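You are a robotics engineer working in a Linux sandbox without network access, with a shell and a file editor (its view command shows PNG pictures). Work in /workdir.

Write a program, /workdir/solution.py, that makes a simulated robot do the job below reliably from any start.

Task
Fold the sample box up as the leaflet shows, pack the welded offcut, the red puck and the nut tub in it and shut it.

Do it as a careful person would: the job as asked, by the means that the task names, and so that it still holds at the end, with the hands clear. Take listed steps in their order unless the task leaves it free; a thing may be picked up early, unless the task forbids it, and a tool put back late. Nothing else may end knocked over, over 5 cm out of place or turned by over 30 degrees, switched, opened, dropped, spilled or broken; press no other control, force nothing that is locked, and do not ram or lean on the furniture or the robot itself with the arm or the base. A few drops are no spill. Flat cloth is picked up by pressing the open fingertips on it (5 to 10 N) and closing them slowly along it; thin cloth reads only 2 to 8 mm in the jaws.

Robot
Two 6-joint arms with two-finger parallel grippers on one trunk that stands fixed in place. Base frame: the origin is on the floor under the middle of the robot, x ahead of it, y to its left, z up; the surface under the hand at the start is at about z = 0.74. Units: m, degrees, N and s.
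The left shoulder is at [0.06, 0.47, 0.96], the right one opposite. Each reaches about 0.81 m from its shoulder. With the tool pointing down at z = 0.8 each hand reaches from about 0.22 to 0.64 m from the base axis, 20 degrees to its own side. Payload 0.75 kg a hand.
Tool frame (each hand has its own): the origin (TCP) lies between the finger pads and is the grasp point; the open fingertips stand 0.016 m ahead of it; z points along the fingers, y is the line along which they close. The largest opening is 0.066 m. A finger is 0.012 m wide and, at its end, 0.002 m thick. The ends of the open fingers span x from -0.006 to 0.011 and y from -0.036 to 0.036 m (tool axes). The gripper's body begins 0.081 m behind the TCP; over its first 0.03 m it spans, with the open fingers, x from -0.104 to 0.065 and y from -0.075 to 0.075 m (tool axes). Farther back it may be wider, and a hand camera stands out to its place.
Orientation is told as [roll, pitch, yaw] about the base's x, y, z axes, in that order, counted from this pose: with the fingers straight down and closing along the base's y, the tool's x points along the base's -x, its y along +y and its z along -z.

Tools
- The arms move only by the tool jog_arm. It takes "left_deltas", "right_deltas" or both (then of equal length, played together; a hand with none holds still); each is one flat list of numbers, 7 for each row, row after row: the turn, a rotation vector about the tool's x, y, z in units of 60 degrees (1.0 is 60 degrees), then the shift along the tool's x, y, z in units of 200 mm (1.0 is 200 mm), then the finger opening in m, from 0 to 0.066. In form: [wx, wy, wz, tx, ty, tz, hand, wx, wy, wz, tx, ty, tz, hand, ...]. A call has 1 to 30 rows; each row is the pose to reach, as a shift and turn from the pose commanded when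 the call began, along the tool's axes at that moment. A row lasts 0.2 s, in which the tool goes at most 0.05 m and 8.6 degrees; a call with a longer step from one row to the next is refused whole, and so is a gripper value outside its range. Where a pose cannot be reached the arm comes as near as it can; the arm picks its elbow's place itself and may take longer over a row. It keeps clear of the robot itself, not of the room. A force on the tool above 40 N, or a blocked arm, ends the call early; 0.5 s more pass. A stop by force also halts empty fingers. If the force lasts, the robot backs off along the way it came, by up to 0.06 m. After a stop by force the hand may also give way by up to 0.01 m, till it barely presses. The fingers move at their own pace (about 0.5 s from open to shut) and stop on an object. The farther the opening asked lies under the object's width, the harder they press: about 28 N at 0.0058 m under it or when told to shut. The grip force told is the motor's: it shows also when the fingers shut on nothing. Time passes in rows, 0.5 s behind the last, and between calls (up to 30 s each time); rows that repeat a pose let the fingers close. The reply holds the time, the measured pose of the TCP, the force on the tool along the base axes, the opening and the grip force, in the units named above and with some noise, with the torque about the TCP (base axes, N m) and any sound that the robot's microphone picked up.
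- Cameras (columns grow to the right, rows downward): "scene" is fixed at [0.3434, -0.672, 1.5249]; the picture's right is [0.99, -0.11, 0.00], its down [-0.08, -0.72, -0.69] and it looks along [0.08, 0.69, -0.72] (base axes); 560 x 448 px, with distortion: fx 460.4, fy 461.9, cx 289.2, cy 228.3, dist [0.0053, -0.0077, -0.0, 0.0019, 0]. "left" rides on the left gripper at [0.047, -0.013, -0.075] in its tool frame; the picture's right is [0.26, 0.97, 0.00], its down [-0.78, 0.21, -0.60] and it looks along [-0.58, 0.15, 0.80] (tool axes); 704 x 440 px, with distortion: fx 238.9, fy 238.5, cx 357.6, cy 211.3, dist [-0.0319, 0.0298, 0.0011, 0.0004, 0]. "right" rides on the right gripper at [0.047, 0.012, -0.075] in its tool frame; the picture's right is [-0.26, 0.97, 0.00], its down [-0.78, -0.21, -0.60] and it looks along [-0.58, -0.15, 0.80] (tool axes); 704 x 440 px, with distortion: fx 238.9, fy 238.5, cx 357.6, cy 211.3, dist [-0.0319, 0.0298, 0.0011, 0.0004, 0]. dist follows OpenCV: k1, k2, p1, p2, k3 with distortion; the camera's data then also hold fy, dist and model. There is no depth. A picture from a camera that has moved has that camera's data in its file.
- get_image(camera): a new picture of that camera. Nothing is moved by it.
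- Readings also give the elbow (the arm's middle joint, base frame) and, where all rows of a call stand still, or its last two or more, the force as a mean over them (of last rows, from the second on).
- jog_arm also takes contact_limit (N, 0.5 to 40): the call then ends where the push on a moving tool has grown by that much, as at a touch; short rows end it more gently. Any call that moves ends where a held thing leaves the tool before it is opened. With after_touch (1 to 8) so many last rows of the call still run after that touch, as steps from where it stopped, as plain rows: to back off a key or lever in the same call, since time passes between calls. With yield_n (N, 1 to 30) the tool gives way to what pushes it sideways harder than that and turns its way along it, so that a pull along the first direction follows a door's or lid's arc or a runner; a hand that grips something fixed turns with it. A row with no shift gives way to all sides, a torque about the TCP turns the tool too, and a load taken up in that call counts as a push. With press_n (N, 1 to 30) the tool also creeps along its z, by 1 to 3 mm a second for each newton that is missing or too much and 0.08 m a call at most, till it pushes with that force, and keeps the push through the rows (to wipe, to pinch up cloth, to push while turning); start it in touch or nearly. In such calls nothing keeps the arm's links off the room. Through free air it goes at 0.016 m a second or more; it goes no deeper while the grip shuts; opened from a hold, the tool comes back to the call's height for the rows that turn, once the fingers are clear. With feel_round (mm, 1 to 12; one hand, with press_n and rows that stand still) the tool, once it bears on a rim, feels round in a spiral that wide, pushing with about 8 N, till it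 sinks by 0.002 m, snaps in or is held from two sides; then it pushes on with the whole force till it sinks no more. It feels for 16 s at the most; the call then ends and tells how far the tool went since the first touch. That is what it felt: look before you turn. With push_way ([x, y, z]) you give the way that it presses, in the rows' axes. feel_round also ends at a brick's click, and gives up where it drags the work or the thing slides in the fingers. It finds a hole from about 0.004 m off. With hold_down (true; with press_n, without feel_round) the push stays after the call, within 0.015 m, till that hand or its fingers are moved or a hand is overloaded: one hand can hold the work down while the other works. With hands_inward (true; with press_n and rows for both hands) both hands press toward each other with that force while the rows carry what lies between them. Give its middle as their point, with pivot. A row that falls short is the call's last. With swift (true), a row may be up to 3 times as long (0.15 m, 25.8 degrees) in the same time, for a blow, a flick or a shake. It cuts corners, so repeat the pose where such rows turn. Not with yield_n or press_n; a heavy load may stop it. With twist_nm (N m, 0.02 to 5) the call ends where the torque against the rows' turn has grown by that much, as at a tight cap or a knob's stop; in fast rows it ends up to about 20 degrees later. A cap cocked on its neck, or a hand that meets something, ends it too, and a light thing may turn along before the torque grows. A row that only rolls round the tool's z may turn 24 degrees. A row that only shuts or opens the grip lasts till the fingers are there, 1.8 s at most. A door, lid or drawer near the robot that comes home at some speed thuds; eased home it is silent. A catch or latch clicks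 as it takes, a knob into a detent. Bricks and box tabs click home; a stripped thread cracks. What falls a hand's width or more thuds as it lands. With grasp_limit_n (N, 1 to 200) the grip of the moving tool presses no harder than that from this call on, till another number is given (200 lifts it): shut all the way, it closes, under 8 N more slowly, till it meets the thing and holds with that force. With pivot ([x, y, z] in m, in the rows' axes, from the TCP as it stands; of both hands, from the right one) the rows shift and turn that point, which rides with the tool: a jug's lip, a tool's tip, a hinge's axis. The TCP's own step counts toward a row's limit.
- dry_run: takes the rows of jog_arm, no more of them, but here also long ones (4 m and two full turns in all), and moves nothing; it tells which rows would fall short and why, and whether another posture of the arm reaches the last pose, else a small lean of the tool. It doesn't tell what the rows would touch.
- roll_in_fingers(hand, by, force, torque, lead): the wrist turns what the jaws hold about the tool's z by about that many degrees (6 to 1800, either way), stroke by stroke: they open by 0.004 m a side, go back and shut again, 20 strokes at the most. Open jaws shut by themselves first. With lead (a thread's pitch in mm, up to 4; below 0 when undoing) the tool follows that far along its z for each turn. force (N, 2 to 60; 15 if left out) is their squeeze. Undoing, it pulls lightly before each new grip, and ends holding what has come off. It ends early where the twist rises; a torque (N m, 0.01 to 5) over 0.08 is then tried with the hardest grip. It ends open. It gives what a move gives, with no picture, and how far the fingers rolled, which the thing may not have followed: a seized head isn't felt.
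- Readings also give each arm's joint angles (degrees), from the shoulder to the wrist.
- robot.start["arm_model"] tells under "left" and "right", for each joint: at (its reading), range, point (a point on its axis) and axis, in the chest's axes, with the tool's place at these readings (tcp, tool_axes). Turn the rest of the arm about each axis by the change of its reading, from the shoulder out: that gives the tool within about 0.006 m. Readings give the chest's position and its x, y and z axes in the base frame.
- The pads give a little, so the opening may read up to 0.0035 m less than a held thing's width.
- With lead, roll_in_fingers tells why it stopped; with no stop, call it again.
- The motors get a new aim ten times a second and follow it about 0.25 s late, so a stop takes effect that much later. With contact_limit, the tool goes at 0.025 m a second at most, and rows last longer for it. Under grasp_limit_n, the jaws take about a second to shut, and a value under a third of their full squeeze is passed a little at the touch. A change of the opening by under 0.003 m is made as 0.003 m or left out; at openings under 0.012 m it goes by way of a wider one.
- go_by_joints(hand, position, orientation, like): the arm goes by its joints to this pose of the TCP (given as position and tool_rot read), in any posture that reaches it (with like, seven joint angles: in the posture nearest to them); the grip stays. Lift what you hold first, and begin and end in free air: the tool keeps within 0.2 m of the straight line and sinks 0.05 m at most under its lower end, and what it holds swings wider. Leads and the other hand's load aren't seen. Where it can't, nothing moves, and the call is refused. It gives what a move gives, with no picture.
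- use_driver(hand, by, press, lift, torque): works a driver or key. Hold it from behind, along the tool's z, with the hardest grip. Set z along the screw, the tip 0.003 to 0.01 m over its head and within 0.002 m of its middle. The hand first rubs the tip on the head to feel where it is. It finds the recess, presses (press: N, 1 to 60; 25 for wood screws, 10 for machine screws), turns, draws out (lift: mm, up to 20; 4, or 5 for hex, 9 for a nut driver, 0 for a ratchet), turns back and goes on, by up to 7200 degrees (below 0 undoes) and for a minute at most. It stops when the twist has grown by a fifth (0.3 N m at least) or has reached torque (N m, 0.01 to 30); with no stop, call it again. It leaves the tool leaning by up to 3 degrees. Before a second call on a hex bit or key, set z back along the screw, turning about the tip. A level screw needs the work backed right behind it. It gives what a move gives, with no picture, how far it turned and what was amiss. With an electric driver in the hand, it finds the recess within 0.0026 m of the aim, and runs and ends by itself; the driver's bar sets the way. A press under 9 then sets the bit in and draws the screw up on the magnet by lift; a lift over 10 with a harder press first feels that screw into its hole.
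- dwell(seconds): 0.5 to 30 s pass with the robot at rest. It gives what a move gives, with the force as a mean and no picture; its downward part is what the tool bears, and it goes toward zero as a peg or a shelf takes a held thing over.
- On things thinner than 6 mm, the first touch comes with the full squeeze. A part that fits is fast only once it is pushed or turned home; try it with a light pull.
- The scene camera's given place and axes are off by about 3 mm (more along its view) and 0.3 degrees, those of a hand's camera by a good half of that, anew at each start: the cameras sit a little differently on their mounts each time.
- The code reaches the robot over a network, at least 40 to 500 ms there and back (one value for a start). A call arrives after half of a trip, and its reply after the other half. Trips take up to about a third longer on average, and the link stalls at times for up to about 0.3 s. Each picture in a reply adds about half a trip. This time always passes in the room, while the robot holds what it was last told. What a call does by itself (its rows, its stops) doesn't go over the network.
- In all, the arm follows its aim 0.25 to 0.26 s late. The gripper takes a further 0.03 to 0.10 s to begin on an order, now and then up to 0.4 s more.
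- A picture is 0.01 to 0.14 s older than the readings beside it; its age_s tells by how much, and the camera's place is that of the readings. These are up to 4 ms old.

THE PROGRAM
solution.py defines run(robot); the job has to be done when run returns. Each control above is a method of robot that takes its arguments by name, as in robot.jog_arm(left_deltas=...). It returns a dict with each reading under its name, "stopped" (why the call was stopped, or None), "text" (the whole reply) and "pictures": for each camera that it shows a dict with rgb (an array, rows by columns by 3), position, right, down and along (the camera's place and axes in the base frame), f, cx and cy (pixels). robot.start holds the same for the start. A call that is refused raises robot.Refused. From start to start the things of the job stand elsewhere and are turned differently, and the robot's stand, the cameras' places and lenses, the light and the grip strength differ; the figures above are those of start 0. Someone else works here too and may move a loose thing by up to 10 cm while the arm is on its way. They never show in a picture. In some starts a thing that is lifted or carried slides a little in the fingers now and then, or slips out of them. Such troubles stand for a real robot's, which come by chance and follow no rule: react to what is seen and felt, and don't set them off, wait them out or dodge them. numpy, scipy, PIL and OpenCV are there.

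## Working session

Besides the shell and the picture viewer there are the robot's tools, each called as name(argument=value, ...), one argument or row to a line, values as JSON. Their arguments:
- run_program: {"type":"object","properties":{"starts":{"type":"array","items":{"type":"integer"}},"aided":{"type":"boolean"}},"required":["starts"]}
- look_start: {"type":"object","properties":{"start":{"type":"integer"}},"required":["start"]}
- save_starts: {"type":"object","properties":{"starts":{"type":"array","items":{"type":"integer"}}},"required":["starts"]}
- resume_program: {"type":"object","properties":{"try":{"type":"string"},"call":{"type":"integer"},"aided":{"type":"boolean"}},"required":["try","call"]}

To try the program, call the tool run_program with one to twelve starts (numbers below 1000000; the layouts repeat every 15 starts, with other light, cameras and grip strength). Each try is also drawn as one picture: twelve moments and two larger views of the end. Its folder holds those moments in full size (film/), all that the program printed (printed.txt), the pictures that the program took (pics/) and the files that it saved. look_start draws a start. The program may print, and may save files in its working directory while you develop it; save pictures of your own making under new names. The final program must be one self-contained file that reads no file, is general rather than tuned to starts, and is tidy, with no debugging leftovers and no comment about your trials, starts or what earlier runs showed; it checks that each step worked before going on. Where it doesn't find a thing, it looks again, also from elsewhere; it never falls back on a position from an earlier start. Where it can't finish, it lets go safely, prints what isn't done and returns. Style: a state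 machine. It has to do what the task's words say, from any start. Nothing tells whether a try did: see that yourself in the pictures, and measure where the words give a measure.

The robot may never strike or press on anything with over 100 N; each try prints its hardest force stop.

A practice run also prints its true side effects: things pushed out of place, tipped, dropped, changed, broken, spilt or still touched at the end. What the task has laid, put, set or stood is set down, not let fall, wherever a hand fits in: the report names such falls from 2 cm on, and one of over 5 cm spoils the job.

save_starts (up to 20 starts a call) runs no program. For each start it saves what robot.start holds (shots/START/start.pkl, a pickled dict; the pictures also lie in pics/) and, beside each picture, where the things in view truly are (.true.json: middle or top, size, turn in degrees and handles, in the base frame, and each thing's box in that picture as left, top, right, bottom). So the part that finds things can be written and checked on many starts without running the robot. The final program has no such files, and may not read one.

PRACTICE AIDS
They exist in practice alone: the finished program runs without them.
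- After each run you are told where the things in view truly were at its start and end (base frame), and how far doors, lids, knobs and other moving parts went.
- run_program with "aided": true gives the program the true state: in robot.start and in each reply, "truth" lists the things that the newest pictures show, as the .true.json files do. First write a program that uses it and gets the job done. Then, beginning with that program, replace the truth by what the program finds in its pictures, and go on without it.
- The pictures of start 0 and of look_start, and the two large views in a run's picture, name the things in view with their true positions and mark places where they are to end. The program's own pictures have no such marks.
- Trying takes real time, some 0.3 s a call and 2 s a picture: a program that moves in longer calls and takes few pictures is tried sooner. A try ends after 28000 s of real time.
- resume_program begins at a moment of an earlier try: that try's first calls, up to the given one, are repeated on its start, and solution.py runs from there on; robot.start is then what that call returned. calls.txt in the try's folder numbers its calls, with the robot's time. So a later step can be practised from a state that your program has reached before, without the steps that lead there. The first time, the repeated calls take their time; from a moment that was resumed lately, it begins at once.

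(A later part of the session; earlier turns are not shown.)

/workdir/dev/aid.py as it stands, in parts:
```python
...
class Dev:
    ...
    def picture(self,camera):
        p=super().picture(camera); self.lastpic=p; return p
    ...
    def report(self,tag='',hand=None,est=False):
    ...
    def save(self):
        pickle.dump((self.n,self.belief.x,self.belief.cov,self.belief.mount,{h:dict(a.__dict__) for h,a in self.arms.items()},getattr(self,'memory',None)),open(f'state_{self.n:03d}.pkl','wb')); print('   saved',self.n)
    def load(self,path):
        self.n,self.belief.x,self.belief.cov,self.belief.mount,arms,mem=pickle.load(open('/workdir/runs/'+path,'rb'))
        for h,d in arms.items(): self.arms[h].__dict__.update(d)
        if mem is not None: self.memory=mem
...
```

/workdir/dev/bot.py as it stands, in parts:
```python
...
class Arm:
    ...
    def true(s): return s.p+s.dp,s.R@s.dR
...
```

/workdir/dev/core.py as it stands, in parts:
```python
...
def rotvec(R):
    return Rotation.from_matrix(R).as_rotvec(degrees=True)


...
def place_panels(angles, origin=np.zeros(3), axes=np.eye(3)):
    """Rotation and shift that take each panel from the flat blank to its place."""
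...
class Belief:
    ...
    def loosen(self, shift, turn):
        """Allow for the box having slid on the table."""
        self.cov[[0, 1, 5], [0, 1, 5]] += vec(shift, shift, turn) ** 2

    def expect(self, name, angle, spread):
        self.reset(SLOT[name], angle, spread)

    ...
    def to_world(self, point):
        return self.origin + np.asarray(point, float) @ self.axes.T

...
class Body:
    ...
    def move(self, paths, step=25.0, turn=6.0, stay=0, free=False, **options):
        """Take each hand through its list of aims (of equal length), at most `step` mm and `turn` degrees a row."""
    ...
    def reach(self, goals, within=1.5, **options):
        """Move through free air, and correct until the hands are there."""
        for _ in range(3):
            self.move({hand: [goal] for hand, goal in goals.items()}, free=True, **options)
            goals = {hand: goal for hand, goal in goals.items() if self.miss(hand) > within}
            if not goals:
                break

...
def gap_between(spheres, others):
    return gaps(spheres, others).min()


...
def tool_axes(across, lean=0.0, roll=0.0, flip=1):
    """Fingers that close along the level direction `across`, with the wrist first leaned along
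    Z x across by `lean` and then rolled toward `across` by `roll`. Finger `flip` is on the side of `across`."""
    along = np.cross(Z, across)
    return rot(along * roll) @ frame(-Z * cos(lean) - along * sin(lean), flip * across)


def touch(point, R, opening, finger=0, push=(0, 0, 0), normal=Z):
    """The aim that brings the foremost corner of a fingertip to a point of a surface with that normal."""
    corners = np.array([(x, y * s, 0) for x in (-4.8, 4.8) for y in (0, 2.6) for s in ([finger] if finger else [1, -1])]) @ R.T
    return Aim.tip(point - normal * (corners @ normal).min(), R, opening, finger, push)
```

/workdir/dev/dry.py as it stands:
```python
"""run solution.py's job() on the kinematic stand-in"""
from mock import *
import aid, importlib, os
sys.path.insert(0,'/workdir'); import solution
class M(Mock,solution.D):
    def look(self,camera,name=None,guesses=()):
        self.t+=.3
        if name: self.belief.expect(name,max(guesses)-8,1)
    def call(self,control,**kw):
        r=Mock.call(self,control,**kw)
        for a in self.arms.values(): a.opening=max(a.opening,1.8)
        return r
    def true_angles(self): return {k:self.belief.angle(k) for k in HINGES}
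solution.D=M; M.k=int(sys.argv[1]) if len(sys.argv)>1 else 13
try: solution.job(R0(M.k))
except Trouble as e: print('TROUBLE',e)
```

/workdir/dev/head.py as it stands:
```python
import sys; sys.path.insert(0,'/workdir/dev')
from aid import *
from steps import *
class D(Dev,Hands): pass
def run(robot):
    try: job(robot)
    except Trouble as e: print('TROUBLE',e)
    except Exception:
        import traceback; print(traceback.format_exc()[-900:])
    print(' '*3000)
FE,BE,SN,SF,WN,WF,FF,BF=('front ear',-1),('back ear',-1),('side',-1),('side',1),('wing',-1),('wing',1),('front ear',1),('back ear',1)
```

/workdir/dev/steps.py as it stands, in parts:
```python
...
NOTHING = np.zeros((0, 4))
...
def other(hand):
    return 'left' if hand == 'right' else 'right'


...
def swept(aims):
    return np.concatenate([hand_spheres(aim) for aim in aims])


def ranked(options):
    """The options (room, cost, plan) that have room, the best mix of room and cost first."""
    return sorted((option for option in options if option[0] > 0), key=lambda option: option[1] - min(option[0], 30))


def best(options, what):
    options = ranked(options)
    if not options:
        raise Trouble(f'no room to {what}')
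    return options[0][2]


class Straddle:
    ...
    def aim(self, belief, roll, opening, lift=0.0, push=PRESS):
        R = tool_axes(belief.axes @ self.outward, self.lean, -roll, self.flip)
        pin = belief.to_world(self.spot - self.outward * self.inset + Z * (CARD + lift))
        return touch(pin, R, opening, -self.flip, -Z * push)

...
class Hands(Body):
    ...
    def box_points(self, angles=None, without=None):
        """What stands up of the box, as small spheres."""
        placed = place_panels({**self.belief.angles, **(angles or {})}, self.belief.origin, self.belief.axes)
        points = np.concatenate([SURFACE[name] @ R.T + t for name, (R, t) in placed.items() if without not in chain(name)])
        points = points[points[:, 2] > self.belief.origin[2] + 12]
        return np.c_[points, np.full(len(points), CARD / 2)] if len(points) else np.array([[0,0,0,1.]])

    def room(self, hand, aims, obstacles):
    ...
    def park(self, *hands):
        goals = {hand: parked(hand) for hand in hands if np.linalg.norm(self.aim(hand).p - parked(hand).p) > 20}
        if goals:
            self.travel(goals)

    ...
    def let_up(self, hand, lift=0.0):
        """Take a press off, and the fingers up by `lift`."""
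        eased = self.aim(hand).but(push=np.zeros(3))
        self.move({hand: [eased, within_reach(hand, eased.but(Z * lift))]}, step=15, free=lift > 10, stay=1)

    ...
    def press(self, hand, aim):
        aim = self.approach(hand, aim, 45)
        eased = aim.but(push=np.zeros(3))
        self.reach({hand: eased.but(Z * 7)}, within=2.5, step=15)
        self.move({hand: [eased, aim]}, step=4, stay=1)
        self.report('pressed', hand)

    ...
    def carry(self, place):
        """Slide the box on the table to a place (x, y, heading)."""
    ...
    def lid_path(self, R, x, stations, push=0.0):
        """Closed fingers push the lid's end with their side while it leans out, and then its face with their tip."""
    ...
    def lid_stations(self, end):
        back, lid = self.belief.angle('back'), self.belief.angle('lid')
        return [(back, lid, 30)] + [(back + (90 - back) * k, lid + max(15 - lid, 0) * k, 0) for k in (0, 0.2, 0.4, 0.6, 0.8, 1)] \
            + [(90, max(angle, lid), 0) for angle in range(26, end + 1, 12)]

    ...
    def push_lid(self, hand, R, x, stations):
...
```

```bash
cd /workdir; ls start0 start0/pics v | head -60; python3 -c "
import json
d=json.load(open('shots/0/pics/000_scene.true.json')) if __import__('os').path.exists('shots/0/pics/000_scene.true.json') else None
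print(json.dumps(d)[:3500])
"; ls shots/0 shots/0/pics
```

```text
start0:
pics

start0/pics:
000_left.json
000_left.png
000_right.json
000_right.png
000_scene.json
000_scene.png

v:
L00.png
L01.png
L02.png
L03.png
L04.png
L05.png
L06.png
L07.png
L08.png
L09.png
L10.png
L11.png
L12.png
L13.png
L14.png
a.png
all_a.png
all_b.png
avg0.png
blank10.png
layouts.png
leaf10.png
m.png
{"time_s": 0.0, "things": [{"name": "sample box", "centre": [0.497, 0.087, 0.741], "size": [0.168, 0.118, 0.003], "yaw": 167.0, "tilt": 0, "foot_top_z": [0.74, 0.743], "box": [280, 201, 354, 242]}, {"name": "welded offcut", "centre": [0.389, -0.325, 0.751], "size": [0.05, 0.04, 0.022], "yaw": -49.0, "tilt": 0, "foot_top_z": [0.74, 0.762], "box": [274, 370, 311, 409]}, {"name": "sample box inside", "top": [0.497, 0.086, 0.743], "size": [0.141, 0.081], "yaw": 167.0}, {"name": "red puck", "centre": [0.405, -0.226, 0.75], "size": [0.04, 0.04, 0.02], "yaw": 108.0, "tilt": 0, "foot_top_z": [0.74, 0.76], "box": [285, 326, 306, 351]}, {"name": "nut tub", "centre": [0.389, 0.312, 0.753], "size": [0.042, 0.042, 0.026], "yaw": -104.0, "tilt": 0, "foot_top_z": [0.74, 0.766], "box": [258, 153, 273, 170]}, {"name": "sample box right lid wing", "centre": [0.374, -0.041, 0.741], "handles": [[0.364, -0.047, 0.741]], "moves": "turns", "axis": [0.22, 0.98, 0.0], "pivot": [0.387, -0.042, 0.741], "now": 0.0, "shut_open": [90.0, 0.0], "box": [262, 250, 280, 284]}, {"name": "sample box lid flap", "centre": [0.45, -0.126, 0.741], "handles": [[0.448, -0.132, 0.741]], "moves": "turns", "axis": [-0.98, 0.22, 0.0], "pivot": [0.453, -0.112, 0.741], "now": 0.0, "shut_open": [90.0, 0.0], "box": [276, 287, 347, 305]}, {"name": "sample box right side", "centre": [0.397, 0.11, 0.741], "moves": "turns", "axis": [0.22, 0.98, 0.0], "pivot":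 [0.415, 0.106, 0.741], "now": 0.0, "shut_open": [90.0, 0.0], "box": [264, 201, 286, 236]}, {"name": "sample box right back ear", "centre": [0.381, 0.035, 0.741], "handles": [[0.382, 0.019, 0.741]], "moves": "turns", "axis": [-0.98, 0.22, 0.0], "pivot": [0.385, 0.056, 0.741], "now": 0.0, "shut_open": [90.0, 0.0], "box": [264, 233, 279, 250]}, {"name": "sample box lid", "centre": [0.465, -0.059, 0.741], "moves": "turns", "axis": [-0.98, 0.22, 0.0], "pivot": [0.477, -0.006, 0.741], "now": -0.0, "shut_open": [90.0, 0.0], "box": [273, 248, 351, 294]}, {"name": "sample box right front ear", "centre": [0.415, 0.186, 0.741], "handles": [[0.422, 0.202, 0.741]], "moves": "turns", "axis": [0.98, -0.22, 0.0], "pivot": [0.409, 0.164, 0.741], "now": -0.0, "shut_open": [90.0, 0.0], "box": [272, 188, 287, 202]}, {"name": "sample box back wall", "centre": [0.481, 0.012, 0.741], "moves": "turns", "axis": [-0.98, 0.22, 0.0], "pivot": [0.485, 0.03, 0.741], "now": -0.0, "shut_open": [90.0, 0.0], "box": [278, 236, 353, 255]}, {"name": "sample box left lid wing", "centre": [0.555, -0.082, 0.741], "handles": [[0.561, -0.091, 0.741]], "moves": "turns", "axis": [-0.22, -0.98, 0.0], "pivot": [0.542, -0.077, 0.741], "now": 0.0, "shut_open": [90.0, 0.0], "box": [350, 256, 364, 292]}, {"name": "sample box front wall", "centre": [0.514, 0.163, 0.741], "moves": "turns", "axis": [0.98, -0.22, 0.0], "pivot": [0.51, 0.145, 0.741], "now": -0.0, "shut_open": [90.0, 0.0], "box": [286, 191, 354, 207]}, {"name": "sample box wall top", "centre": [0.519, 0.185, 0.741], "moves": "turns", "axis": [0.98, -0.22, 0.0], "pivot": [0.518, 0.181, 0.741], "now": -0.0, "shut_open": [90.0, 0.0], "box": [289, 189, 352, 196]}, {"name": "sample box inner wall", "centre": [0.524, 0.206, 0.741], "handles": [[0.526, 0.215, 0.741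]], "moves": "turns", "axis": [0.98, -0.22, 0.0], "pivot": [0.52, 0.188, 0.741], "now": 0.0, "shut_open": [90.0, 0.0], "box": [289, 180, 352, 194]}]}
shots/0:
pics
start.pkl

shots/0/pics:
000_left.json
000_left.png
000_left.true.json
000_right.json
000_right.png
000_right.true.json
000_scene.json
000_scene.png
000_scene.true.json
```

```bash
cd /workdir; cat runs/046_start13/solution.py | sed -n 12,80p; echo ------; cat runs/048_start13/solution.py | sed -n 12,80p; echo -----; cat runs/061_start13/solution.py | sed -n 12,90p
```

```text
    b=D(robot); b.load('044_start13/state_265.pkl'); B=b.belief
    b.carry(vec(415,12,8)); b.save()
    hand,holder,s='right','left',-1
    o=ranked(plan(b,hand,s)); flip,el,grip=o[0][2]; print(o[0][:2],flip,el,B.to_box(grip.fingertip()),grip.R[:,2]@B.axes*10)
    b.park(hand); b.pinch(holder,grip)
    b.move({holder: [b.aim(holder).but(-Z * 3), b.aim(holder).but(-Z * 3, push=-Z * 15)]}, stay=1)
    B.expect(('side',-s),89,3); B.loosen(3,2)
    a=roll_path(B,s,flip,el)['lift'][0]
    b.travel({hand:a.but(Z*40)}); b.look(hand); P=roll_path(B,s,flip,el); b.reach({hand:P['lift'][0]},within=2,step=15); b.save()
    L=P['lift']
    for part in (L[1:3],L[3:5],L[5:]):
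        b.shove({hand:part},step=10); b.report('lift',HANDS)
    for k in ('over','side','pivot','die','shut'):
        b.save()
        for a in P[k]:
            b.shove({hand:[a]},step=8); b.report(k,hand)
        b.picture('right'); b.picture('left')
    b.save()
------
    b=D(robot); b.load('047_start13/state_321.pkl'); B=b.belief
    hand,holder,s='right','left',-1
    def show(t): A=b.true_angles(); print('     ',t,[A.get(k) for k in ('front','top','inner')],b.arms[hand].force)
    b.let_up(hand,55); b.let_go(holder); b.park(holder)
    for k,v in {'front':90,'top':72,'inner':107,FE:90,FF:90,SN:88,SF:88}.items(): B.expect(k,v,2)
    B.loosen(3,2); b.look(hand); b.report('look',hand,True)
    R=tool_axes(B.axes@-Y,-10,8,1)
    b.reach({hand:touch(B.to_world(vec(-20,-54,70)),R,0)},grasp_limit_n=200); b.look(hand); b.report('look',hand,True); show('')
    a=touch(B.to_world(vec(-20,-54,42)),R,0)
    b.reach({hand:a.but(Z*6)})
    for f in (8,15,22,28):
        b.move({hand:[a.but(push=-Z*f)]},step=4,stay=2); b.report(f'press {f}',hand); show(f)
    b.let_up(hand,40); show('up'); b.look(hand); b.save()
-----
def job(robot):
    b=D(robot); b.load('056_start13/state_553.pkl'); B=b.belief
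    hand,o='left','right'
    def show(): b.show('back','lid','flap')
    def on_lid(R,x,lid,d,force,back=90):
        axes,shift=place_panels({'back':back,'lid':lid},B.origin,B.axes)['lid']
        return touch(axes@vec(x,96+d,0)+shift,R,0,push=axes[:,2]*force,normal=-axes[:,2])
    def anchor(s,flip,turn,lean,fy=0,w=50):
        R=tool_axes(B.axes@vec(-s*cos(turn),-sin(turn),0),s*lean,-4,flip)
        pt=B.to_world(vec(s*74.5,-55.5,40)); a=Aim.tip(pt,R,w,-flip,-Z*16+B.axes[:,1]*fy)
        return a.but(Z*(touch(pt,R,w,-flip).p-a.p)[2])
    stations=b.lid_stations(27)
    opts=[]
    passing=np.concatenate([b.box_points({'back':90,'lid':l},'front') for l in (25,35,45,55)]); passing=passing[passing[:,2]>TABLE+75]
    for s,flip in itertools.product((1,-1),(1,-1)):
        lean=15 if anchor(s,flip,0,15).R[:,0]@B.axes[:,1]>0 else 22
        first,last=anchor(s,flip,30,30),[anchor(s,flip,30,lean),anchor(s,flip,-8,lean)]
        r1,r2=b.room(o,[first],passing),b.room(o,last,NOTHING)
        print(s,flip,lean,r1,r2)
        for room,cost,R in ranked(b.plan_push(hand,-20*s,stations+[(90,90,0)])):
            r=b.room(hand,[on_lid(R,-20*s,l,65,0) for l in (66,84)],swept(last+[first]))
            opts.append((min(room,r,r1,r2),cost-sum(min(v,30) for v in (room,r,r1,r2)),(R,s,flip,lean,room,r,r1,r2)))
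    R,s,flip,lean,*rr=best(opts,'x'); print(R[:,2]@B.axes*10,s,flip,lean,rr); x=-20*s
    b.park(hand)
    a=b.approach(o,anchor(s,flip,30,30),45); eased=anchor(s,flip,30,30).but(push=np.zeros(3))
    b.reach({o:eased.but(Z*6)},within=1,step=15); b.look(o); eased=anchor(s,flip,30,30).but(push=np.zeros(3))
    b.reach({o:eased.but(Z*4)},within=1,step=15)
    b.move({o:[eased,anchor(s,flip,30,30)]},step=4,stay=1); b.report('anchor',o,True); show()
    b.push_lid(hand,R,x,stations)
    for lid,d,f in ((38,82,2),(52,72,3),(68,65,3.5)):
        b.move({hand:[on_lid(R,x,lid,d,f)]},step=8); b.report(f'{lid}',HANDS)
    show(); b.memory=(R,s,flip,lean); b.save()
    for turn,fy in ((30,0),(15,1),(3,3),(-9,4)):
        b.move({o:[anchor(s,flip,turn,lean,fy)]},step=4,turn=4,stay=1); b.report(f'turn {turn}',HANDS); show()
    b.picture('scene'); b.picture(o)
    for lid,f in ((75,5),(81,7)):
        b.move({hand:[on_lid(R,x,lid,65,f,88)]},step=4,stay=1); b.report(f'{lid}',HANDS); show()
    b.save()
    b.move({o:[anchor(s,flip,15,lean+10)]}); b.let_up(o); b.move({o:[b.aim(o).but(B.axes@vec(0,-30,25))]},free=True); b.report('out',HANDS); show()
    b.move({hand:[on_lid(R,x,92,75,12,88)]},step=4,stay=2); b.report('home',HANDS); show(); b.save()
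    b.let_up(hand,15); b.report('up',hand); show(); b.let_up(hand,70); b.report('up',hand); show()
    b.call('dwell',seconds=10); show()
    b.picture('scene'); b.picture(o); b.save()
```

View /workdir/v/leaf10.png

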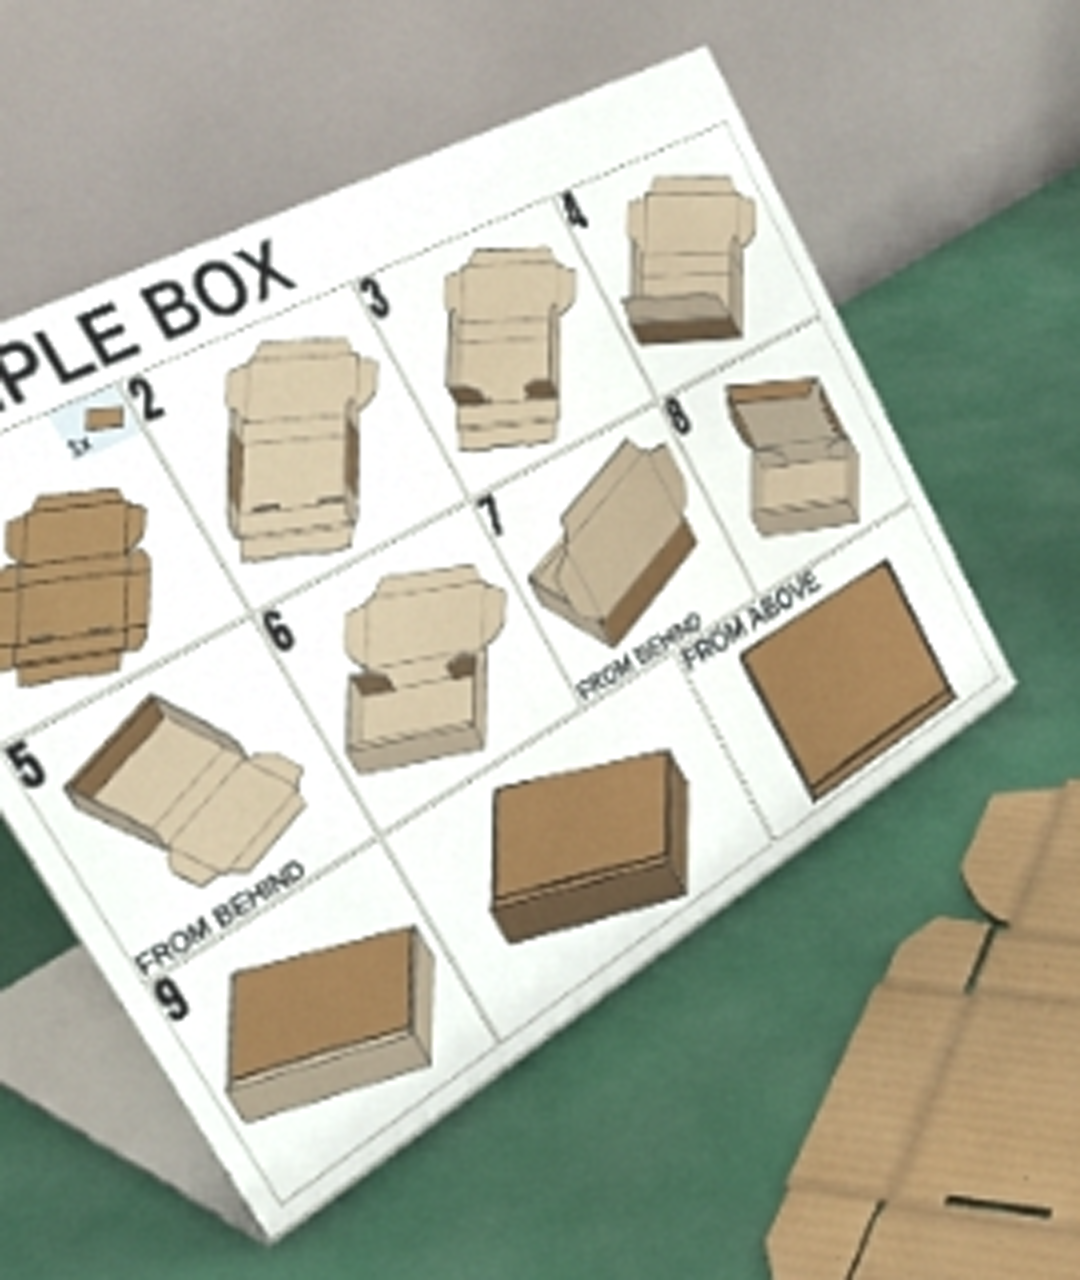

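```bash
cd /workdir; for r in 055 057 058; do echo "== $r"; sed -n 12,90p runs/${r}_start13/solution.py; grep -v '^ *$' runs/${r}_start13/printed.txt | cut -c1-170; ls runs/${r}_start13/state*; done
```

```text
== 055
    hand,o='left','right'
    def show(): print('      ',[b.true_angles().get(k) for k in ('back','lid','flap',WN,WF)])
    stations=b.lid_stations(62)
    opts=[]
    for room,cost,R in ranked(b.plan_push(hand,0,stations+[(90,90,0)]))[:5]:
        need=np.r_[swept(b.lid_path(R,0,stations[-2:]+[(90,82,0)])),b.box_points({'back':90,'lid':50},'front')]
        for x,lean,swing,spin in itertools.product((0,-25,25),(42,52),(0,-25,25,-50,50),(0,-45,45,-90,90)):
            pt=B.to_world(vec(x,-56,40)); Q=leaning(o,pt,lean,swing)@rot(Z*spin)
            if Q[:,2]@B.axes[:,1]>0.6:
                a=touch(pt,Q,0); r=b.room(o,[a],need)
                opts.append((min(room,r),cost+0.05*abs(spin)+0.2*abs(x)-min(room,30)-min(r,30),(R,Q,x,room,r)))
    R,Q,x,r1,r2=best(opts,'x'); print(R[:,2]@B.axes*10,Q[:,2]@B.axes*10,Q[:,1]@B.axes*10,x,r1,r2)
    b.park(hand); b.press(o,touch(B.to_world(vec(x,-56,40)),Q,0,push=-Z*17)); tips(b,o)
    b.push_lid(hand,R,0,b.lid_stations(62)); b.arms[hand].lean_in()
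    b.shove({hand:b.lid_path(R,0,[(90,62,0)])}); b.report('62',HANDS); b.memory=(R,Q,x); b.save()
    def guide(y,z): return touch(B.to_world(vec(x,y,z)),Q,0,normal=-B.axes[:,1])
    b.let_up(o); b.shove({o:[guide(-58,49)]},step=6); b.report('off',HANDS)
    b.shove({hand:b.lid_path(R,0,[(90,69,0)])},step=6); b.report('69',HANDS); show()
    b.shove({o:[guide(-46,49)]},step=4); b.report('guide',HANDS); show(); b.picture(o)
    for st in [(88,75,0),(88,81,0)]:
        b.shove({hand:b.lid_path(R,0,[st])},step=5); b.report(f'{st}',HANDS); show()
    b.move({o:[guide(-75,60)]},free=True); b.picture(o); b.save()
    b.shove({hand:b.lid_path(R,0,[(90,88,0)])},step=5); b.report('88',hand); show()
    for f in (8,16):
        b.move({hand:b.lid_path(R,0,[(90,90,0)],f)},stay=2); b.report(f'press {f}',hand); show()
    b.save()
    b.let_up(hand,15); b.report('up',hand); b.let_up(hand,60); b.report('up',hand)
    b.picture(o); b.picture('scene'); b.report('end',hand)
[ 2.1 -5.3 -8.2] [-1.7  6.5 -7.4] [-8.2  3.2  4.7] 0 28.471966357023888 47.23660414389752
[619] pressed: front=90 top=81 inner=98 back=40 S+=88 BE+=93 W+=95 S-=90 FE-=90 BE-=93 W-=90 box[410 -26 741  -7] |r e[1 2 0] o0.0 F[ 0  0 15]
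[619]  [  1.2 -54.4  40. ] [  1.2 -54.4  41.3] o=0.0/0.0 g=25.2 F [ 0.1 -0.2 14.9] front=90 top=81 inner=98 back=40 S+=88 BE+=93 W+=95 S-=90 FE-=90 BE-=93 W-=90 [410, -26
[623] lid: flap=96 |l e[2 2 2] o0.0 F[-10   6   4] |r e[1 1 0] o0.0 F[ 0 -2 14]
[624] lid: back=51 |l e[2 2 3] o0.0 F[ 0  1 -8] |r e[1 1 0] o0.0 F[-1  0 14]
[625] lid: back=63 lid=3 |l e[2 0 4] o0.0 F[-4  3 -4] |r e[1 1 0] o0.0 F[ 0 -1 14]
[626] lid: back=74 |l e[3 1 1] o0.0 F[-10   8   1] |r e[1 1 0] o0.0 F[ 0 -1 14]
[627] lid: back=84 lid=6 |l e[2 2 1] o0.0 F[-10   8   0] |r e[1 1 0] o0.0 F[ 0 -1 14]
[628] lid: back=91 lid=12 |l e[3 2 2] o0.0 F[-10  10   1] |r e[1 1 0] o0.0 F[-1 -1 14]
[629] lid: lid=22 |l e[3 3 2] o0.0 F[-11  11   2] |r e[1 1 0] o0.0 F[ 1 -1 15]
[630] lid: lid=34 |l e[4 2 2] o0.0 F[-11  11   2] |r e[1 1 0] o0.0 F[ 0 -3 15]
[631] lid: lid=47 |l e[4 1 1] o0.0 F[-10  12   3] |r e[1 1 0] o0.0 F[ 0 -1 14]
[632] lid: lid=59 |l e[4 1 2] o0.0 F[-11  12   4] |r e[1 1 0] o0.0 F[ 0 -2 14]
[633] 62: |l e[ 5 -2  3] o0.0 F[ 4 -2  3] |r e[1 1 0] o0.0 F[ 0 -2 15]
   saved 633
[635] off: |l e[ 5 -2  3] o0.0 F[ 2 -1  4] |r e[0 2 1] o0.0 F[ 9  9 -9]
[636] 69: lid=66 |l e[ 0 -2  3] o0.0 F[-10  11   3] |r e[0 2 2] o0.0 F[ 9  9 -9]
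       [90.8, 65.6, 96.4, 89.8, 95.2]
[637] guide: flap=105 |l e[ 0 -2  3] o0.0 F[-11  11   3] |r e[ 3 -2 -1] o0.0 F[ -8 -10   4]
       [90.8, 65.7, 104.9, 89.8, 95.2]
[639] (88, 75, 0): lid=70 flap=111 |l e[ 0 -3  3] o0.0 F[-10  11   3] |r e[ 2 -2 -3] o0.0 F[-6 -8  3]
       [90.7, 70.3, 110.6, 89.8, 95.2]
[640] (88, 81, 0): lid=78 |l e[-1  0  0] o0.0 F[-8  9  6] |r e[ 2 -2 -3] o0.0 F[-7 -8  3]
       [90.5, 78.4, 110.5, 89.8, 95.2]
   saved 642
[643] 88: lid=88 flap=96 |l e[0 0 0] o0.0 F[-8  9  6]
       [90.8, 87.5, 96.3, 89.8, 95.2]
[644] press 8: lid=93 box[406 -24 741  -8] |l e[-4  2 -5] o0.0 F[-3  4  7]
       [90.7, 93.0, 96.2, 89.8, 95.2]
[645] press 16: |l e[-4  2 -5] o0.0 F[ 9 -6 10]
       [90.0, 93.6, 95.6, 89.8, 95.2]
   saved 645
[646] up: back=87 lid=81 BE+=90 |l e[ 2 -2  5] o0.0 F[ 0  0 -7]
[647] up: back=67 lid=64 BE-=90 box[402 -66 741 -10] |l e[-1  1 -2] o0.0 F[ 1 -1 -9]
[649] end: |l e[-1  1 -2] o0.0 F[ 1 -1 -9]
runs/055_start13/state_633.pkl
runs/055_start13/state_642.pkl
runs/055_start13/state_645.pkl
== 057
    hand,o='left','right'
    def show(): print('      ',[b.true_angles().get(k) for k in ('back','lid','flap',WN,WF)], B.to_box(b.actual(o).fingertip()))
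    def flap_aim(Q,x,back,lid,flap,force,r=21,gap=0):
        axes,shift=place_panels({'back':back,'lid':lid,'flap':flap},B.origin,B.axes)['flap']; n=-axes[:,2]
        return touch(axes@vec(x,204+r,-gap)+shift,Q,0,push=-n*force,normal=n)
    stations=b.lid_stations(62)
    opts=[]
    for room,cost,R in ranked(b.plan_push(hand,0,stations+[(90,90,0)]))[:5]:
        need=swept(b.lid_path(R,0,stations[-2:])); box=b.box_points({'back':90,'lid':50},'front')
        for x,lean,swing,spin in itertools.product((0,-25,25),(42,52),(0,-25,25,-50,50),(0,-45,45,-90,90)):
            pt=B.to_world(vec(x,-56,40)); Q=leaning(o,pt,lean,swing)@rot(Z*spin)
            if Q[:,2]@B.axes[:,1]>0.6:
                a=touch(pt,Q,0); r=min(b.room(o,[a],np.r_[need,box]),b.room(o,[flap_aim(Q,x,90,62,59,0)],need))
                opts.append((min(room,r),cost+0.05*abs(spin)+0.2*abs(x)-min(room,30)-min(r,30),(R,Q,x,room,r)))
    R,Q,x,r1,r2=best(opts,'x'); print(R[:,2]@B.axes*10,Q[:,2]@B.axes*10,Q[:,1]@B.axes*10,x,r1,r2)
    b.park(hand); b.press(o,touch(B.to_world(vec(x,-56,40)),Q,0,push=-Z*17))
    b.push_lid(hand,R,0,b.lid_stations(62)); b.arms[hand].lean_in()
    b.shove({hand:b.lid_path(R,0,[(90,62,0)])}); b.report('62',HANDS); show(); b.memory=(R,Q,x); b.save()
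    b.let_up(o)
    out=b.aim(o).but(-Q[:,2]*42)
    b.move({o:[out,flap_aim(Q,x,90,62,59,0,gap=14)]},free=True,step=15); b.report('out',HANDS); show()
    B.expect('back',89,2); B.expect('lid',62,4); B.loosen(3,1.5); b.look(o); b.report('seen',None,True)
    lid,flap=B.angle('lid'),B.angle('flap')
    b.reach({o:flap_aim(Q,x,90,lid,flap,0,gap=5)},step=8)
    b.move({o:[flap_aim(Q,x,90,lid+1,flap+5,3)]},step=4,stay=1); b.report('take',HANDS); show()
    def stop(force,gap=0): return touch(B.to_world(vec(0,61+gap,24)),R,0,push=-B.axes[:,1]*force,normal=B.axes[:,1])
    up=b.aim(hand).but(-R[:,2]*15)
    b.move({hand:[up,stop(0,25).but(Z*40),stop(0,10)]},free=True,step=15); b.report('behind',HANDS); show()
    b.reach({hand:stop(0,1)},step=8); b.report('stop',HANDS); show(); b.save()
    for st in [(88,68,72,4.5),(86,73,84,6.5),(85,77,90,8),(85,81,92,8)]:
        a=flap_aim(Q,x,*st)
        b.shove({o:[a],hand:[stop(a.push@B.axes[:,1])]},step=4,stay=1); b.report(f'{st}',HANDS); show()
    b.picture('scene'); b.picture(hand); b.save()
[ 2.  -5.4 -8.2] [-1.8  6.5 -7.4] [-8.2  3.2  4.7] 0 29.45386915339921 47.4185409955966
[558] pressed: front=89 top=81 inner=98 back=21 S+=88 BE+=93 W+=91 S-=88 FE-=89 BE-=93 W-=90 box[409 -23 742  -6] |r e[2 1 0] o0.0 F[-2 -2 14]
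[562] lid: flap=63 |l e[3 3 1] o0.0 F[-10   7   5] |r e[2 1 0] o0.0 F[-1  0 14]
[563] lid: back=35 lid=4 flap=60 |l e[5 2 2] o0.0 F[ 0  0 -8] |r e[2 1 0] o0.0 F[-1 -1 14]
[564] lid: back=47 lid=8 |l e[4 4 2] o0.0 F[ 2  0 -8] |r e[2 1 0] o0.0 F[ 0 -2 15]
[565] lid: back=61 lid=11 |l e[4 3 2] o0.0 F[-10   7   2] |r e[2 1 0] o0.0 F[-1 -1 14]
[566] lid: back=76 |l e[2 2 1] o0.0 F[-10   8   0] |r e[2 1 0] o0.0 F[-1 -2 15]
[567] lid: back=91 |l e[3 3 1] o0.0 F[-11  10   1] |r e[2 1 0] o0.0 F[-1 -2 13]
[568] lid: lid=21 |l e[4 3 2] o0.0 F[-11  11   2] |r e[2 1 0] o0.0 F[-1 -3 15]
[569] lid: lid=34 |l e[4 3 1] o0.0 F[-10  12   3] |r e[2 1 0] o0.0 F[-1 -2 14]
[570] lid: lid=46 |l e[4 3 2] o0.0 F[-7  9  3] |r e[2 1 0] o0.0 F[-1 -4 15]
[571] lid: lid=58 flap=54 |l e[4 5 2] o0.0 F[-14  16   6] |r e[ 3  0 -1] o0.0 F[ 0 -2 14]
[572] 62: |l e[5 4 1] o0.0 F[-13  17   7] |r e[ 3 -1 -2] o0.0 F[-1 -2 13]
       [90.9, 58.8, 51.9, 89.8, 91.3] [  2.9 -57.5  41.5]
   saved 572
[574] out: flap=46 box[406 -29 742  -6] |l e[ 1 -3  1] o0.0 F[-8 10  5] |r e[1 1 2] o0.0 F[-1  0 -9]
       [90.8, 59.0, 45.8, 89.8, 91.3] [  1.3 -61.5  94.5]
[575] seen: flap=46(59)
[579] take: lid=61 flap=66 |l e[-1 -5  1] o0.0 F[-7  7  3] |r e[0 1 0] o0.0 F[-9 -9  4]
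       [90.2, 60.8, 66.3, 89.8, 91.3] [  0.2 -53.2  80.5]
[580] behind: |l e[ 1 -1  1] o0.0 F[-8  7  6] |r e[0 2 1] o0.0 F[-7 -9  4]
       [89.4, 61.8, 66.0, 89.8, 91.3] [  0.1 -52.3  80.7]
[581] stop: |l e[ 0  0 -1] o0.0 F[-10   7   4] |r e[0 2 1] o0.0 F[-6 -7  4]
       [89.1, 62.0, 66.0, 89.8, 91.3] [  0.2 -52.1  80.8]
   saved 581
[582] (88, 68, 72, 4.5): lid=65 flap=86 |l e[ 0 -1  0] o0.0 F[ 3  2 -1] |r e[0 4 3] o0.0 F[ 3 -2  6]
       [89.0, 65.1, 85.9, 89.8, 91.3] [  0.1 -50.8  71.2]
[583] (86, 73, 84, 6.5): back=53 lid=34 flap=59 box[397 -67 742  -1] |l e[-19 -20   1] o0.0 F[ 2 -1 -4] |r e[-12   9   1] o0.0 F[-4 -4  5]
       [53.0, 34.3, 59.3, 89.8, 91.3] [-11.8 -43.3  60.6]
[584] (85, 77, 90, 8): |l e[-5 -8  2] o0.0 F[ 5 -5 -8] |r e[-6  4  2] o0.0 F[-7 -7  4]
       [51.1, 34.3, 59.3, 89.8, 91.3] [ -6.5 -47.3  54.8]
[585] (85, 81, 92, 8): |l e[-5 -7  1] o0.0 F[ 6 -5 -7] |r e[-2  3  1] o0.0 F[-6 -5  6]
       [51.1, 34.3, 59.3, 89.8, 91.3] [ -2.3 -48.3  46.4]
   saved 587
runs/057_start13/state_572.pkl
runs/057_start13/state_581.pkl
runs/057_start13/state_587.pkl
== 058
    b=D(robot); b.load('056_start13/state_553.pkl'); B=b.belief
    hand,o='left','right'
    def show(): print('      ',[b.true_angles().get(k) for k in ('back','lid','flap',WN,WF)], B.to_box(b.actual(o).fingertip()), B.to_box(b.actual(hand).fingertip()))
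    def on_lid(R,lid,d,force,back=90):
        axes,shift=place_panels({'back':back,'lid':lid},B.origin,B.axes)['lid']
        return touch(axes@vec(0,96+d,0)+shift,R,0,push=axes[:,2]*force,normal=-axes[:,2])
    def guide(G,y,z,force=0):
        a=touch(B.to_world(vec(0,y,z)),G,0,normal=-B.axes[:,1],push=B.axes[:,1]*force)
        return a.but(Z*(touch(B.to_world(vec(0,y,z)),G,0).p-a.p)[2])
    stations=b.lid_stations(27)
    opts=[]
    for room,cost,R in ranked(b.plan_push(hand,0,stations+[(90,90,0)]))[:5]:
        need=swept([on_lid(R,56,55,0)]); box=b.box_points({'back':90,'lid':50},'front')
        for lean,swing,spin in itertools.product((45,52,58),(0,-25,25,-50,50),(0,-45,45,-90,90)):
            pt=B.to_world(vec(0,-56,40)); Q=leaning(o,pt,lean,swing)@rot(Z*spin)
            if Q[:,2]@B.axes[:,1]>0.7:
                r=b.room(o,[touch(pt,Q,0)],np.r_[need,box])
                opts.append((min(room,r),cost+0.05*abs(spin)-min(room,30)-min(r,30),(R,Q,room,r)))
    R,Q,r1,r2=best(opts,'x'); print(R[:,2]@B.axes*10,Q[:,2]@B.axes*10,Q[:,1]@B.axes*10,r1,r2)
    opts=[]
    for lean,swing,spin in itertools.product(range(18,44,3),(0,-25,25,-50,50),(0,-45,45,-90,90)):
        G=leaning(o,pt,lean,swing)@rot(Z*spin); e=EDGES@G.T@B.axes; over=(e[:,1]/e[:,2]).max()
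        if -0.2<over<-0.02: opts.append((b.room(o,[guide(G,-46,43)],swept([on_lid(R,68,55,0),on_lid(R,80,55,0)])),0.1*np.linalg.norm(rotvec(Q.T@G)),(G,over)))
    G,over=best(opts,'g'); print(G[:,2]@B.axes*10,G[:,1]@B.axes*10,over,ranked(opts)[0][0])
    b.park(hand); b.press(o,touch(B.to_world(vec(0,-56,40)),Q,0,push=-Z*17))
    b.push_lid(hand,R,0,stations)
    for lid,d,f in ((36,80,2),(46,66,3),(56,55,4)):
        b.move({hand:[on_lid(R,lid,d,f)]},step=8); b.report(f'{lid}',HANDS)
    show(); b.memory=(R,Q,G); b.save()
    b.let_up(o)
    b.move({o:[b.aim(o).but(B.axes@vec(0,-15,3)),b.aim(o).but(B.axes@vec(0,-35,10)),guide(G,-85,52)]},free=True,step=15); b.report('out',HANDS); show()
    b.shove({hand:[on_lid(R,67,55,4.5)]},step=5,stay=1); b.report('67',HANDS); show()
    B.expect('back',89,2); B.expect('lid',66,5); B.loosen(3,1.5); b.look(o); b.report('seen',None,True)
    b.reach({o:guide(G,-72,52)},step=8); b.save()
    for y,z,f,lid,fa in ((-60,47,2,68,5),(-52,44,4,69,5),(-46,43,5,70,5),(-46,43,5,74,6),(-46,43,5,79,7)):
        b.shove({o:[guide(G,y,z,f)],hand:[on_lid(R,lid,55,fa)]},step=4,stay=1); b.report(f'{y,lid}',HANDS); show()
    b.picture('scene'); b.picture(o); b.save()
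[ 2.  -5.4 -8.2] [-2.1  7.6 -6.2] [-9.6 -2.6 -0. ] 29.45386915339921 35.1059467362561
[ 0.8  4.9 -8.7] [-8.  -4.8 -3.5] -0.03759994992039127 33.17159525322596
[558] pressed: front=89 top=81 inner=98 back=21 S+=88 BE+=93 W+=91 S-=88 FE-=89 BE-=93 W-=90 box[409 -23 742  -6] |r e[ 5 -1 -1] o0.0 F[ 0 -1 16]
[562] lid: flap=63 |l e[3 2 1] o0.0 F[-10   5   5] |r e[ 5 -2 -1] o0.0 F[ 0 -2 15]
[563] lid: back=34 lid=4 |l e[4 2 1] o0.0 F[ 1  0 -8] |r e[ 6 -2 -1] o0.0 F[ 0 -1 15]
[564] lid: back=46 lid=7 flap=59 |l e[3 3 1] o0.0 F[ 2  1 -9] |r e[ 6 -4 -4] o0.0 F[ 0 -2 14]
[565] lid: back=60 lid=10 |l e[4 3 1] o0.0 F[-11   7   1] |r e[ 6 -4 -4] o0.0 F[ 0 -2 15]
[566] lid: back=74 |l e[4 3 1] o0.0 F[-11   9   1] |r e[ 6 -5 -4] o0.0 F[-1 -1 13]
[567] lid: back=91 |l e[4 3 1] o0.0 F[-11   9   0] |r e[ 7 -5 -4] o0.0 F[ 0 -2 14]
[568] lid: lid=20 |l e[6 4 2] o0.0 F[-11  10   2] |r e[ 7 -5 -4] o0.0 F[ 0 -3 14]
[569] 36: lid=34 |l e[ 2 -1  4] o0.0 F[-8  9  4] |r e[ 6 -5 -6] o0.0 F[ 1 -1 11]
[570] 46: lid=45 |l e[-3 -4  3] o0.0 F[ 2 -1  7] |r e[ 6 -5 -6] o0.0 F[ 2 -2 11]
[571] 56: lid=56 |l e[-5 -7  3] o0.0 F[ 1 -1  7] |r e[ 6 -5 -6] o0.0 F[ 1 -2 12]
       [90.8, 56.0, 59.2, 89.8, 91.3] [  6.4 -61.7  37.3] [-5.5  7.9 73.8]
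   saved 571
[573] out: |l e[-6 -6  1] o0.0 F[ 0 -1  6] |r e[-1 -1  0] o0.0 F[ 9  8 -8]
       [90.8, 57.6, 59.2, 89.8, 91.3] [ -1.5 -90.6  54.3] [-6.1  8.2 72. ]
[574] 67: lid=68 |l e[-6 -6  0] o0.0 F[-8  7  6] |r e[-1 -1  0] o0.0 F[ 9  8 -7]
       [90.8, 68.3, 59.2, 89.8, 91.3] [ -0.7 -90.6  55. ] [-6.1  3.8 62.7]
[575] seen:
   saved 576
[577] (-60, 68): flap=72 |l e[-5 -5  1] o0.0 F[-9  8  6] |r e[2 0 0] o0.0 F[ -9 -12   3]
       [90.1, 68.8, 72.4, 89.8, 91.3] [  2.3 -64.5  50.1] [-5.   4.1 62.7]
[578] (-52, 69): flap=85 |l e[-4 -4  1] o0.0 F[-5  4  9] |r e[ 2 -2 -1] o0.0 F[ -5 -13   2]
       [89.4, 69.6, 84.9, 89.8, 91.3] [  2.6 -58.9  45.8] [-4.5  4.5 62.5]
[579] (-46, 70): back=88 lid=76 flap=89 box[425 -10 741 -10] |l e[10  8 -2] o0.0 F[-4  3  5] |r e[-10  10   3] o0.0 F[-7 -9  2]
       [87.7, 76.3, 88.7, 89.8, 91.3] [-10.2 -40.6  48.5] [ 9.7 16.7 58.5]
[580] (-46, 74): |l e[8 7 2] o0.0 F[-2  4  5] |r e[-4  7  3] o0.0 F[-2 -4  3]
       [87.5, 76.7, 88.3, 89.8, 91.3] [ -4.5 -44.   49.1] [ 8.5 13.7 58.6]
[581] (-46, 79): |l e[8 7 5] o0.0 F[-4  9 12] |r e[1 2 3] o0.0 F[-3 -4  5]
       [88.6, 76.0, 90.3, 89.8, 91.3] [  0.6 -48.4  48.5] [ 8.1 12.4 57.9]
   saved 583
runs/058_start13/state_571.pkl
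runs/058_start13/state_576.pkl
runs/058_start13/state_583.pkl
```

```bash
cd /workdir
cat dev/head.py > solution.py; cat >> solution.py <<'E'
def on_panel(B,name,angles,point,R,opening,finger):
    axes,shift=place_panels(angles,B.origin,B.axes)[name]
    return touch(axes@point+shift,R,opening,finger,normal=-axes[:,2]),-axes[:,2]
def lid_aim(B,R,flip,x,lid,d,opening,back=90):
    a,n=on_panel(B,'lid',{'back':back,'lid':lid},vec(x,96+d,0),R,opening,-flip)
    tilt=max(180-back-lid-18,0); way=B.axes@vec(0,-sin(tilt),-cos(tilt))
    return a.but(push=way*255/d/-(way@n))
def clamp(B,R,flip,x,lid,force,back=88,gap=0,down=4):
    a=touch(B.to_world(vec(x,60.5+28*cos(back)+gap,28)),R,OPEN,flip,normal=B.axes[:,1])
    f,n=on_panel(B,'lid',{'back':back,'lid':lid},vec(x,150,0),R,OPEN,-flip)
    return a.but(Z*((f.p-a.p)@n)/n[2],push=-Z*down-B.axes[:,1]*force)
def guide(B,G,x,y,z,force=0):
    pt=B.to_world(vec(x,y,z)); a=touch(pt,G,0,normal=-B.axes[:,1],push=B.axes[:,1]*force)
    return a.but(Z*(touch(pt,G,0).p-a.p)[2])
def plan(b,hand):
    B=b.belief; o=other(hand); st=b.lid_stations(15); by=B.axes[:,1]; box=b.box_points(); opts=[]
    for x in (0,-25,25):
      Gs=ranked((b.room(o,[guide(B,G,x,-75,52),guide(B,G,x,-45,43)],NOTHING),0.3*abs(l),G) for l in range(-20,21,10) for f in (1,-1) for G in [tool_axes(-by,l,24,f)])
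      for lean,flip in itertools.product(range(-30,31,10),(1,-1)):
        R=tool_axes(by,lean,30,flip); path=b.lid_path(R,x,st[::2])
        later=[lid_aim(B,R,flip,x,50,58,OPEN),clamp(B,R,flip,x,70,0),clamp(B,R,flip,x,90,0)]
        own=min(b.room(hand,path[:1],box),b.room(hand,path+later,NOTHING))
        for r,c,G in Gs if own>0 else []:
            gap=2*gap_between(swept(later[1:2]),swept([guide(B,G,x,-45,43)]))
            opts.append((min(own,r,gap),c+0.2*abs(lean)+0.1*abs(x),(x,R,flip,G,own,r,gap)))
    x,R,flip,G,*rr=best(opts,'shut'); print(x,R[:,2]@B.axes*10,flip,G[:,2]@B.axes*10,G[:,0]@B.axes*10,rr)
    need=np.r_[swept([lid_aim(B,R,flip,x,50,58,OPEN)]),b.box_points({'back':90,'lid':48},'front')]
    pt=B.to_world(vec(x,-55,40))
    Q=best(((b.room(o,[touch(pt,Q,0)],need),0.1*np.linalg.norm(rotvec(Q.T@G)),Q) for l in range(-20,21,10) for f in (1,-1) for Q in [tool_axes(-by,l,38,f)]),'anchor')
    return x,R,flip,G,Q
def job(robot):
    b=D(robot); b.load('056_start13/state_553.pkl'); B=b.belief
    hand,o='left','right'
    def show(): b.show('back','lid','flap')
    b.carry(vec(410,-15,-25)); b.save()
    x,R,flip,G,Q=plan(b,hand); b.memory=x,R,flip,G,Q
    b.park(hand); b.press(o,touch(B.to_world(vec(x,-55,40)),Q,0,push=-Z*17+B.axes[:,1]*1.5))
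    b.push_lid(hand,R,x,b.lid_stations(15))
    for lid,d,op in ((15,85,20),(20,58,OPEN),(35,58,OPEN),(50,58,OPEN)):
        b.move({hand:[lid_aim(B,R,flip,x,lid,d,op)]},step=8); b.report(f'{lid}',HANDS)
    show(); b.save()
    b.let_up(o)
    b.move({o:[b.aim(o).but(B.axes@vec(0,-15,4)),b.aim(o).but(B.axes@vec(0,-35,10)),guide(B,G,x,-88,52)]},free=True,step=15); b.report('out',HANDS); show()
    b.move({hand:[lid_aim(B,R,flip,x,67,54,OPEN),clamp(B,R,flip,x,69,1.5)]},step=5,stay=1); b.report('clamp',HANDS); show()
    B.expect('back',89,2); B.expect('lid',68,5); B.loosen(3,1.5); b.look(o); b.report('seen',None,True)
    b.reach({o:guide(B,G,x,-72,54)},step=8); b.save()
    for y,z,f,lid,back in ((-60,48,2,69,89),(-52,45,4,70,87),(-45,43.5,5,71,86),(-45,43.5,6,76,86),(-45,43.5,6,83,86)):
        b.move({o:[guide(B,G,x,y,z,f)],hand:[clamp(B,R,flip,x,lid,f+1,back,down=4+0.4*f)]},step=4,stay=1); b.report(f'{y,lid}',HANDS); show()
    b.picture('scene'); b.picture(o); b.save()
E
cd dev; time python3 dry.py
```

```text
  t 16 n 560
0 [ 1.7 -4.9 -8.5] 1 [-0.   4.1 -9.1] [10.  0. -0.] [np.float64(28.840674883117813), np.float64(33.263929967774644), np.float64(66.45386814617999)]
       back=21.8 lid=-0.0 flap=59.2 [-0.  73.5 44.9] [-0.  16.4 77.9] [  0.  -55.   42.9]
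  t 51 n 576
       back=21.8 lid=-0.0 flap=59.2 [-0.  73.5 44.9] [-0.  16.4 77.9] [  0.  -90.4  53.1]
       back=21.8 lid=-0.0 flap=59.2 [ 0.  61.9 31.6] [ 0.   4.7 64.6] [  0.  -90.4  53.1]
  t 59 n 580
       back=89.0 lid=68.0 flap=59.2 [ 0.  61.4 30.4] [ 0.   4.2 63.4] [  0.  -62.4  49.1]
       back=89.0 lid=68.0 flap=59.2 [ 0.  62.4 31.7] [ 0.   5.2 64.6] [  0.  -54.4  46.1]
       back=89.0 lid=68.0 flap=59.2 [ 0.  62.9 31.7] [ 0.   5.7 64.7] [  0.  -47.4  44.6]
       back=89.0 lid=68.0 flap=59.2 [-0.  62.9 26. ] [ 0.   5.7 59. ] [  0.  -47.4  44.6]
       back=89.0 lid=68.0 flap=59.2 [-0.  62.9 18.6] [ 0.   5.7 51.6] [  0.  -47.4  44.6]
  t 66 n 585
real	0m2.311s
user	0m1.693s
sys	0m0.226s
```

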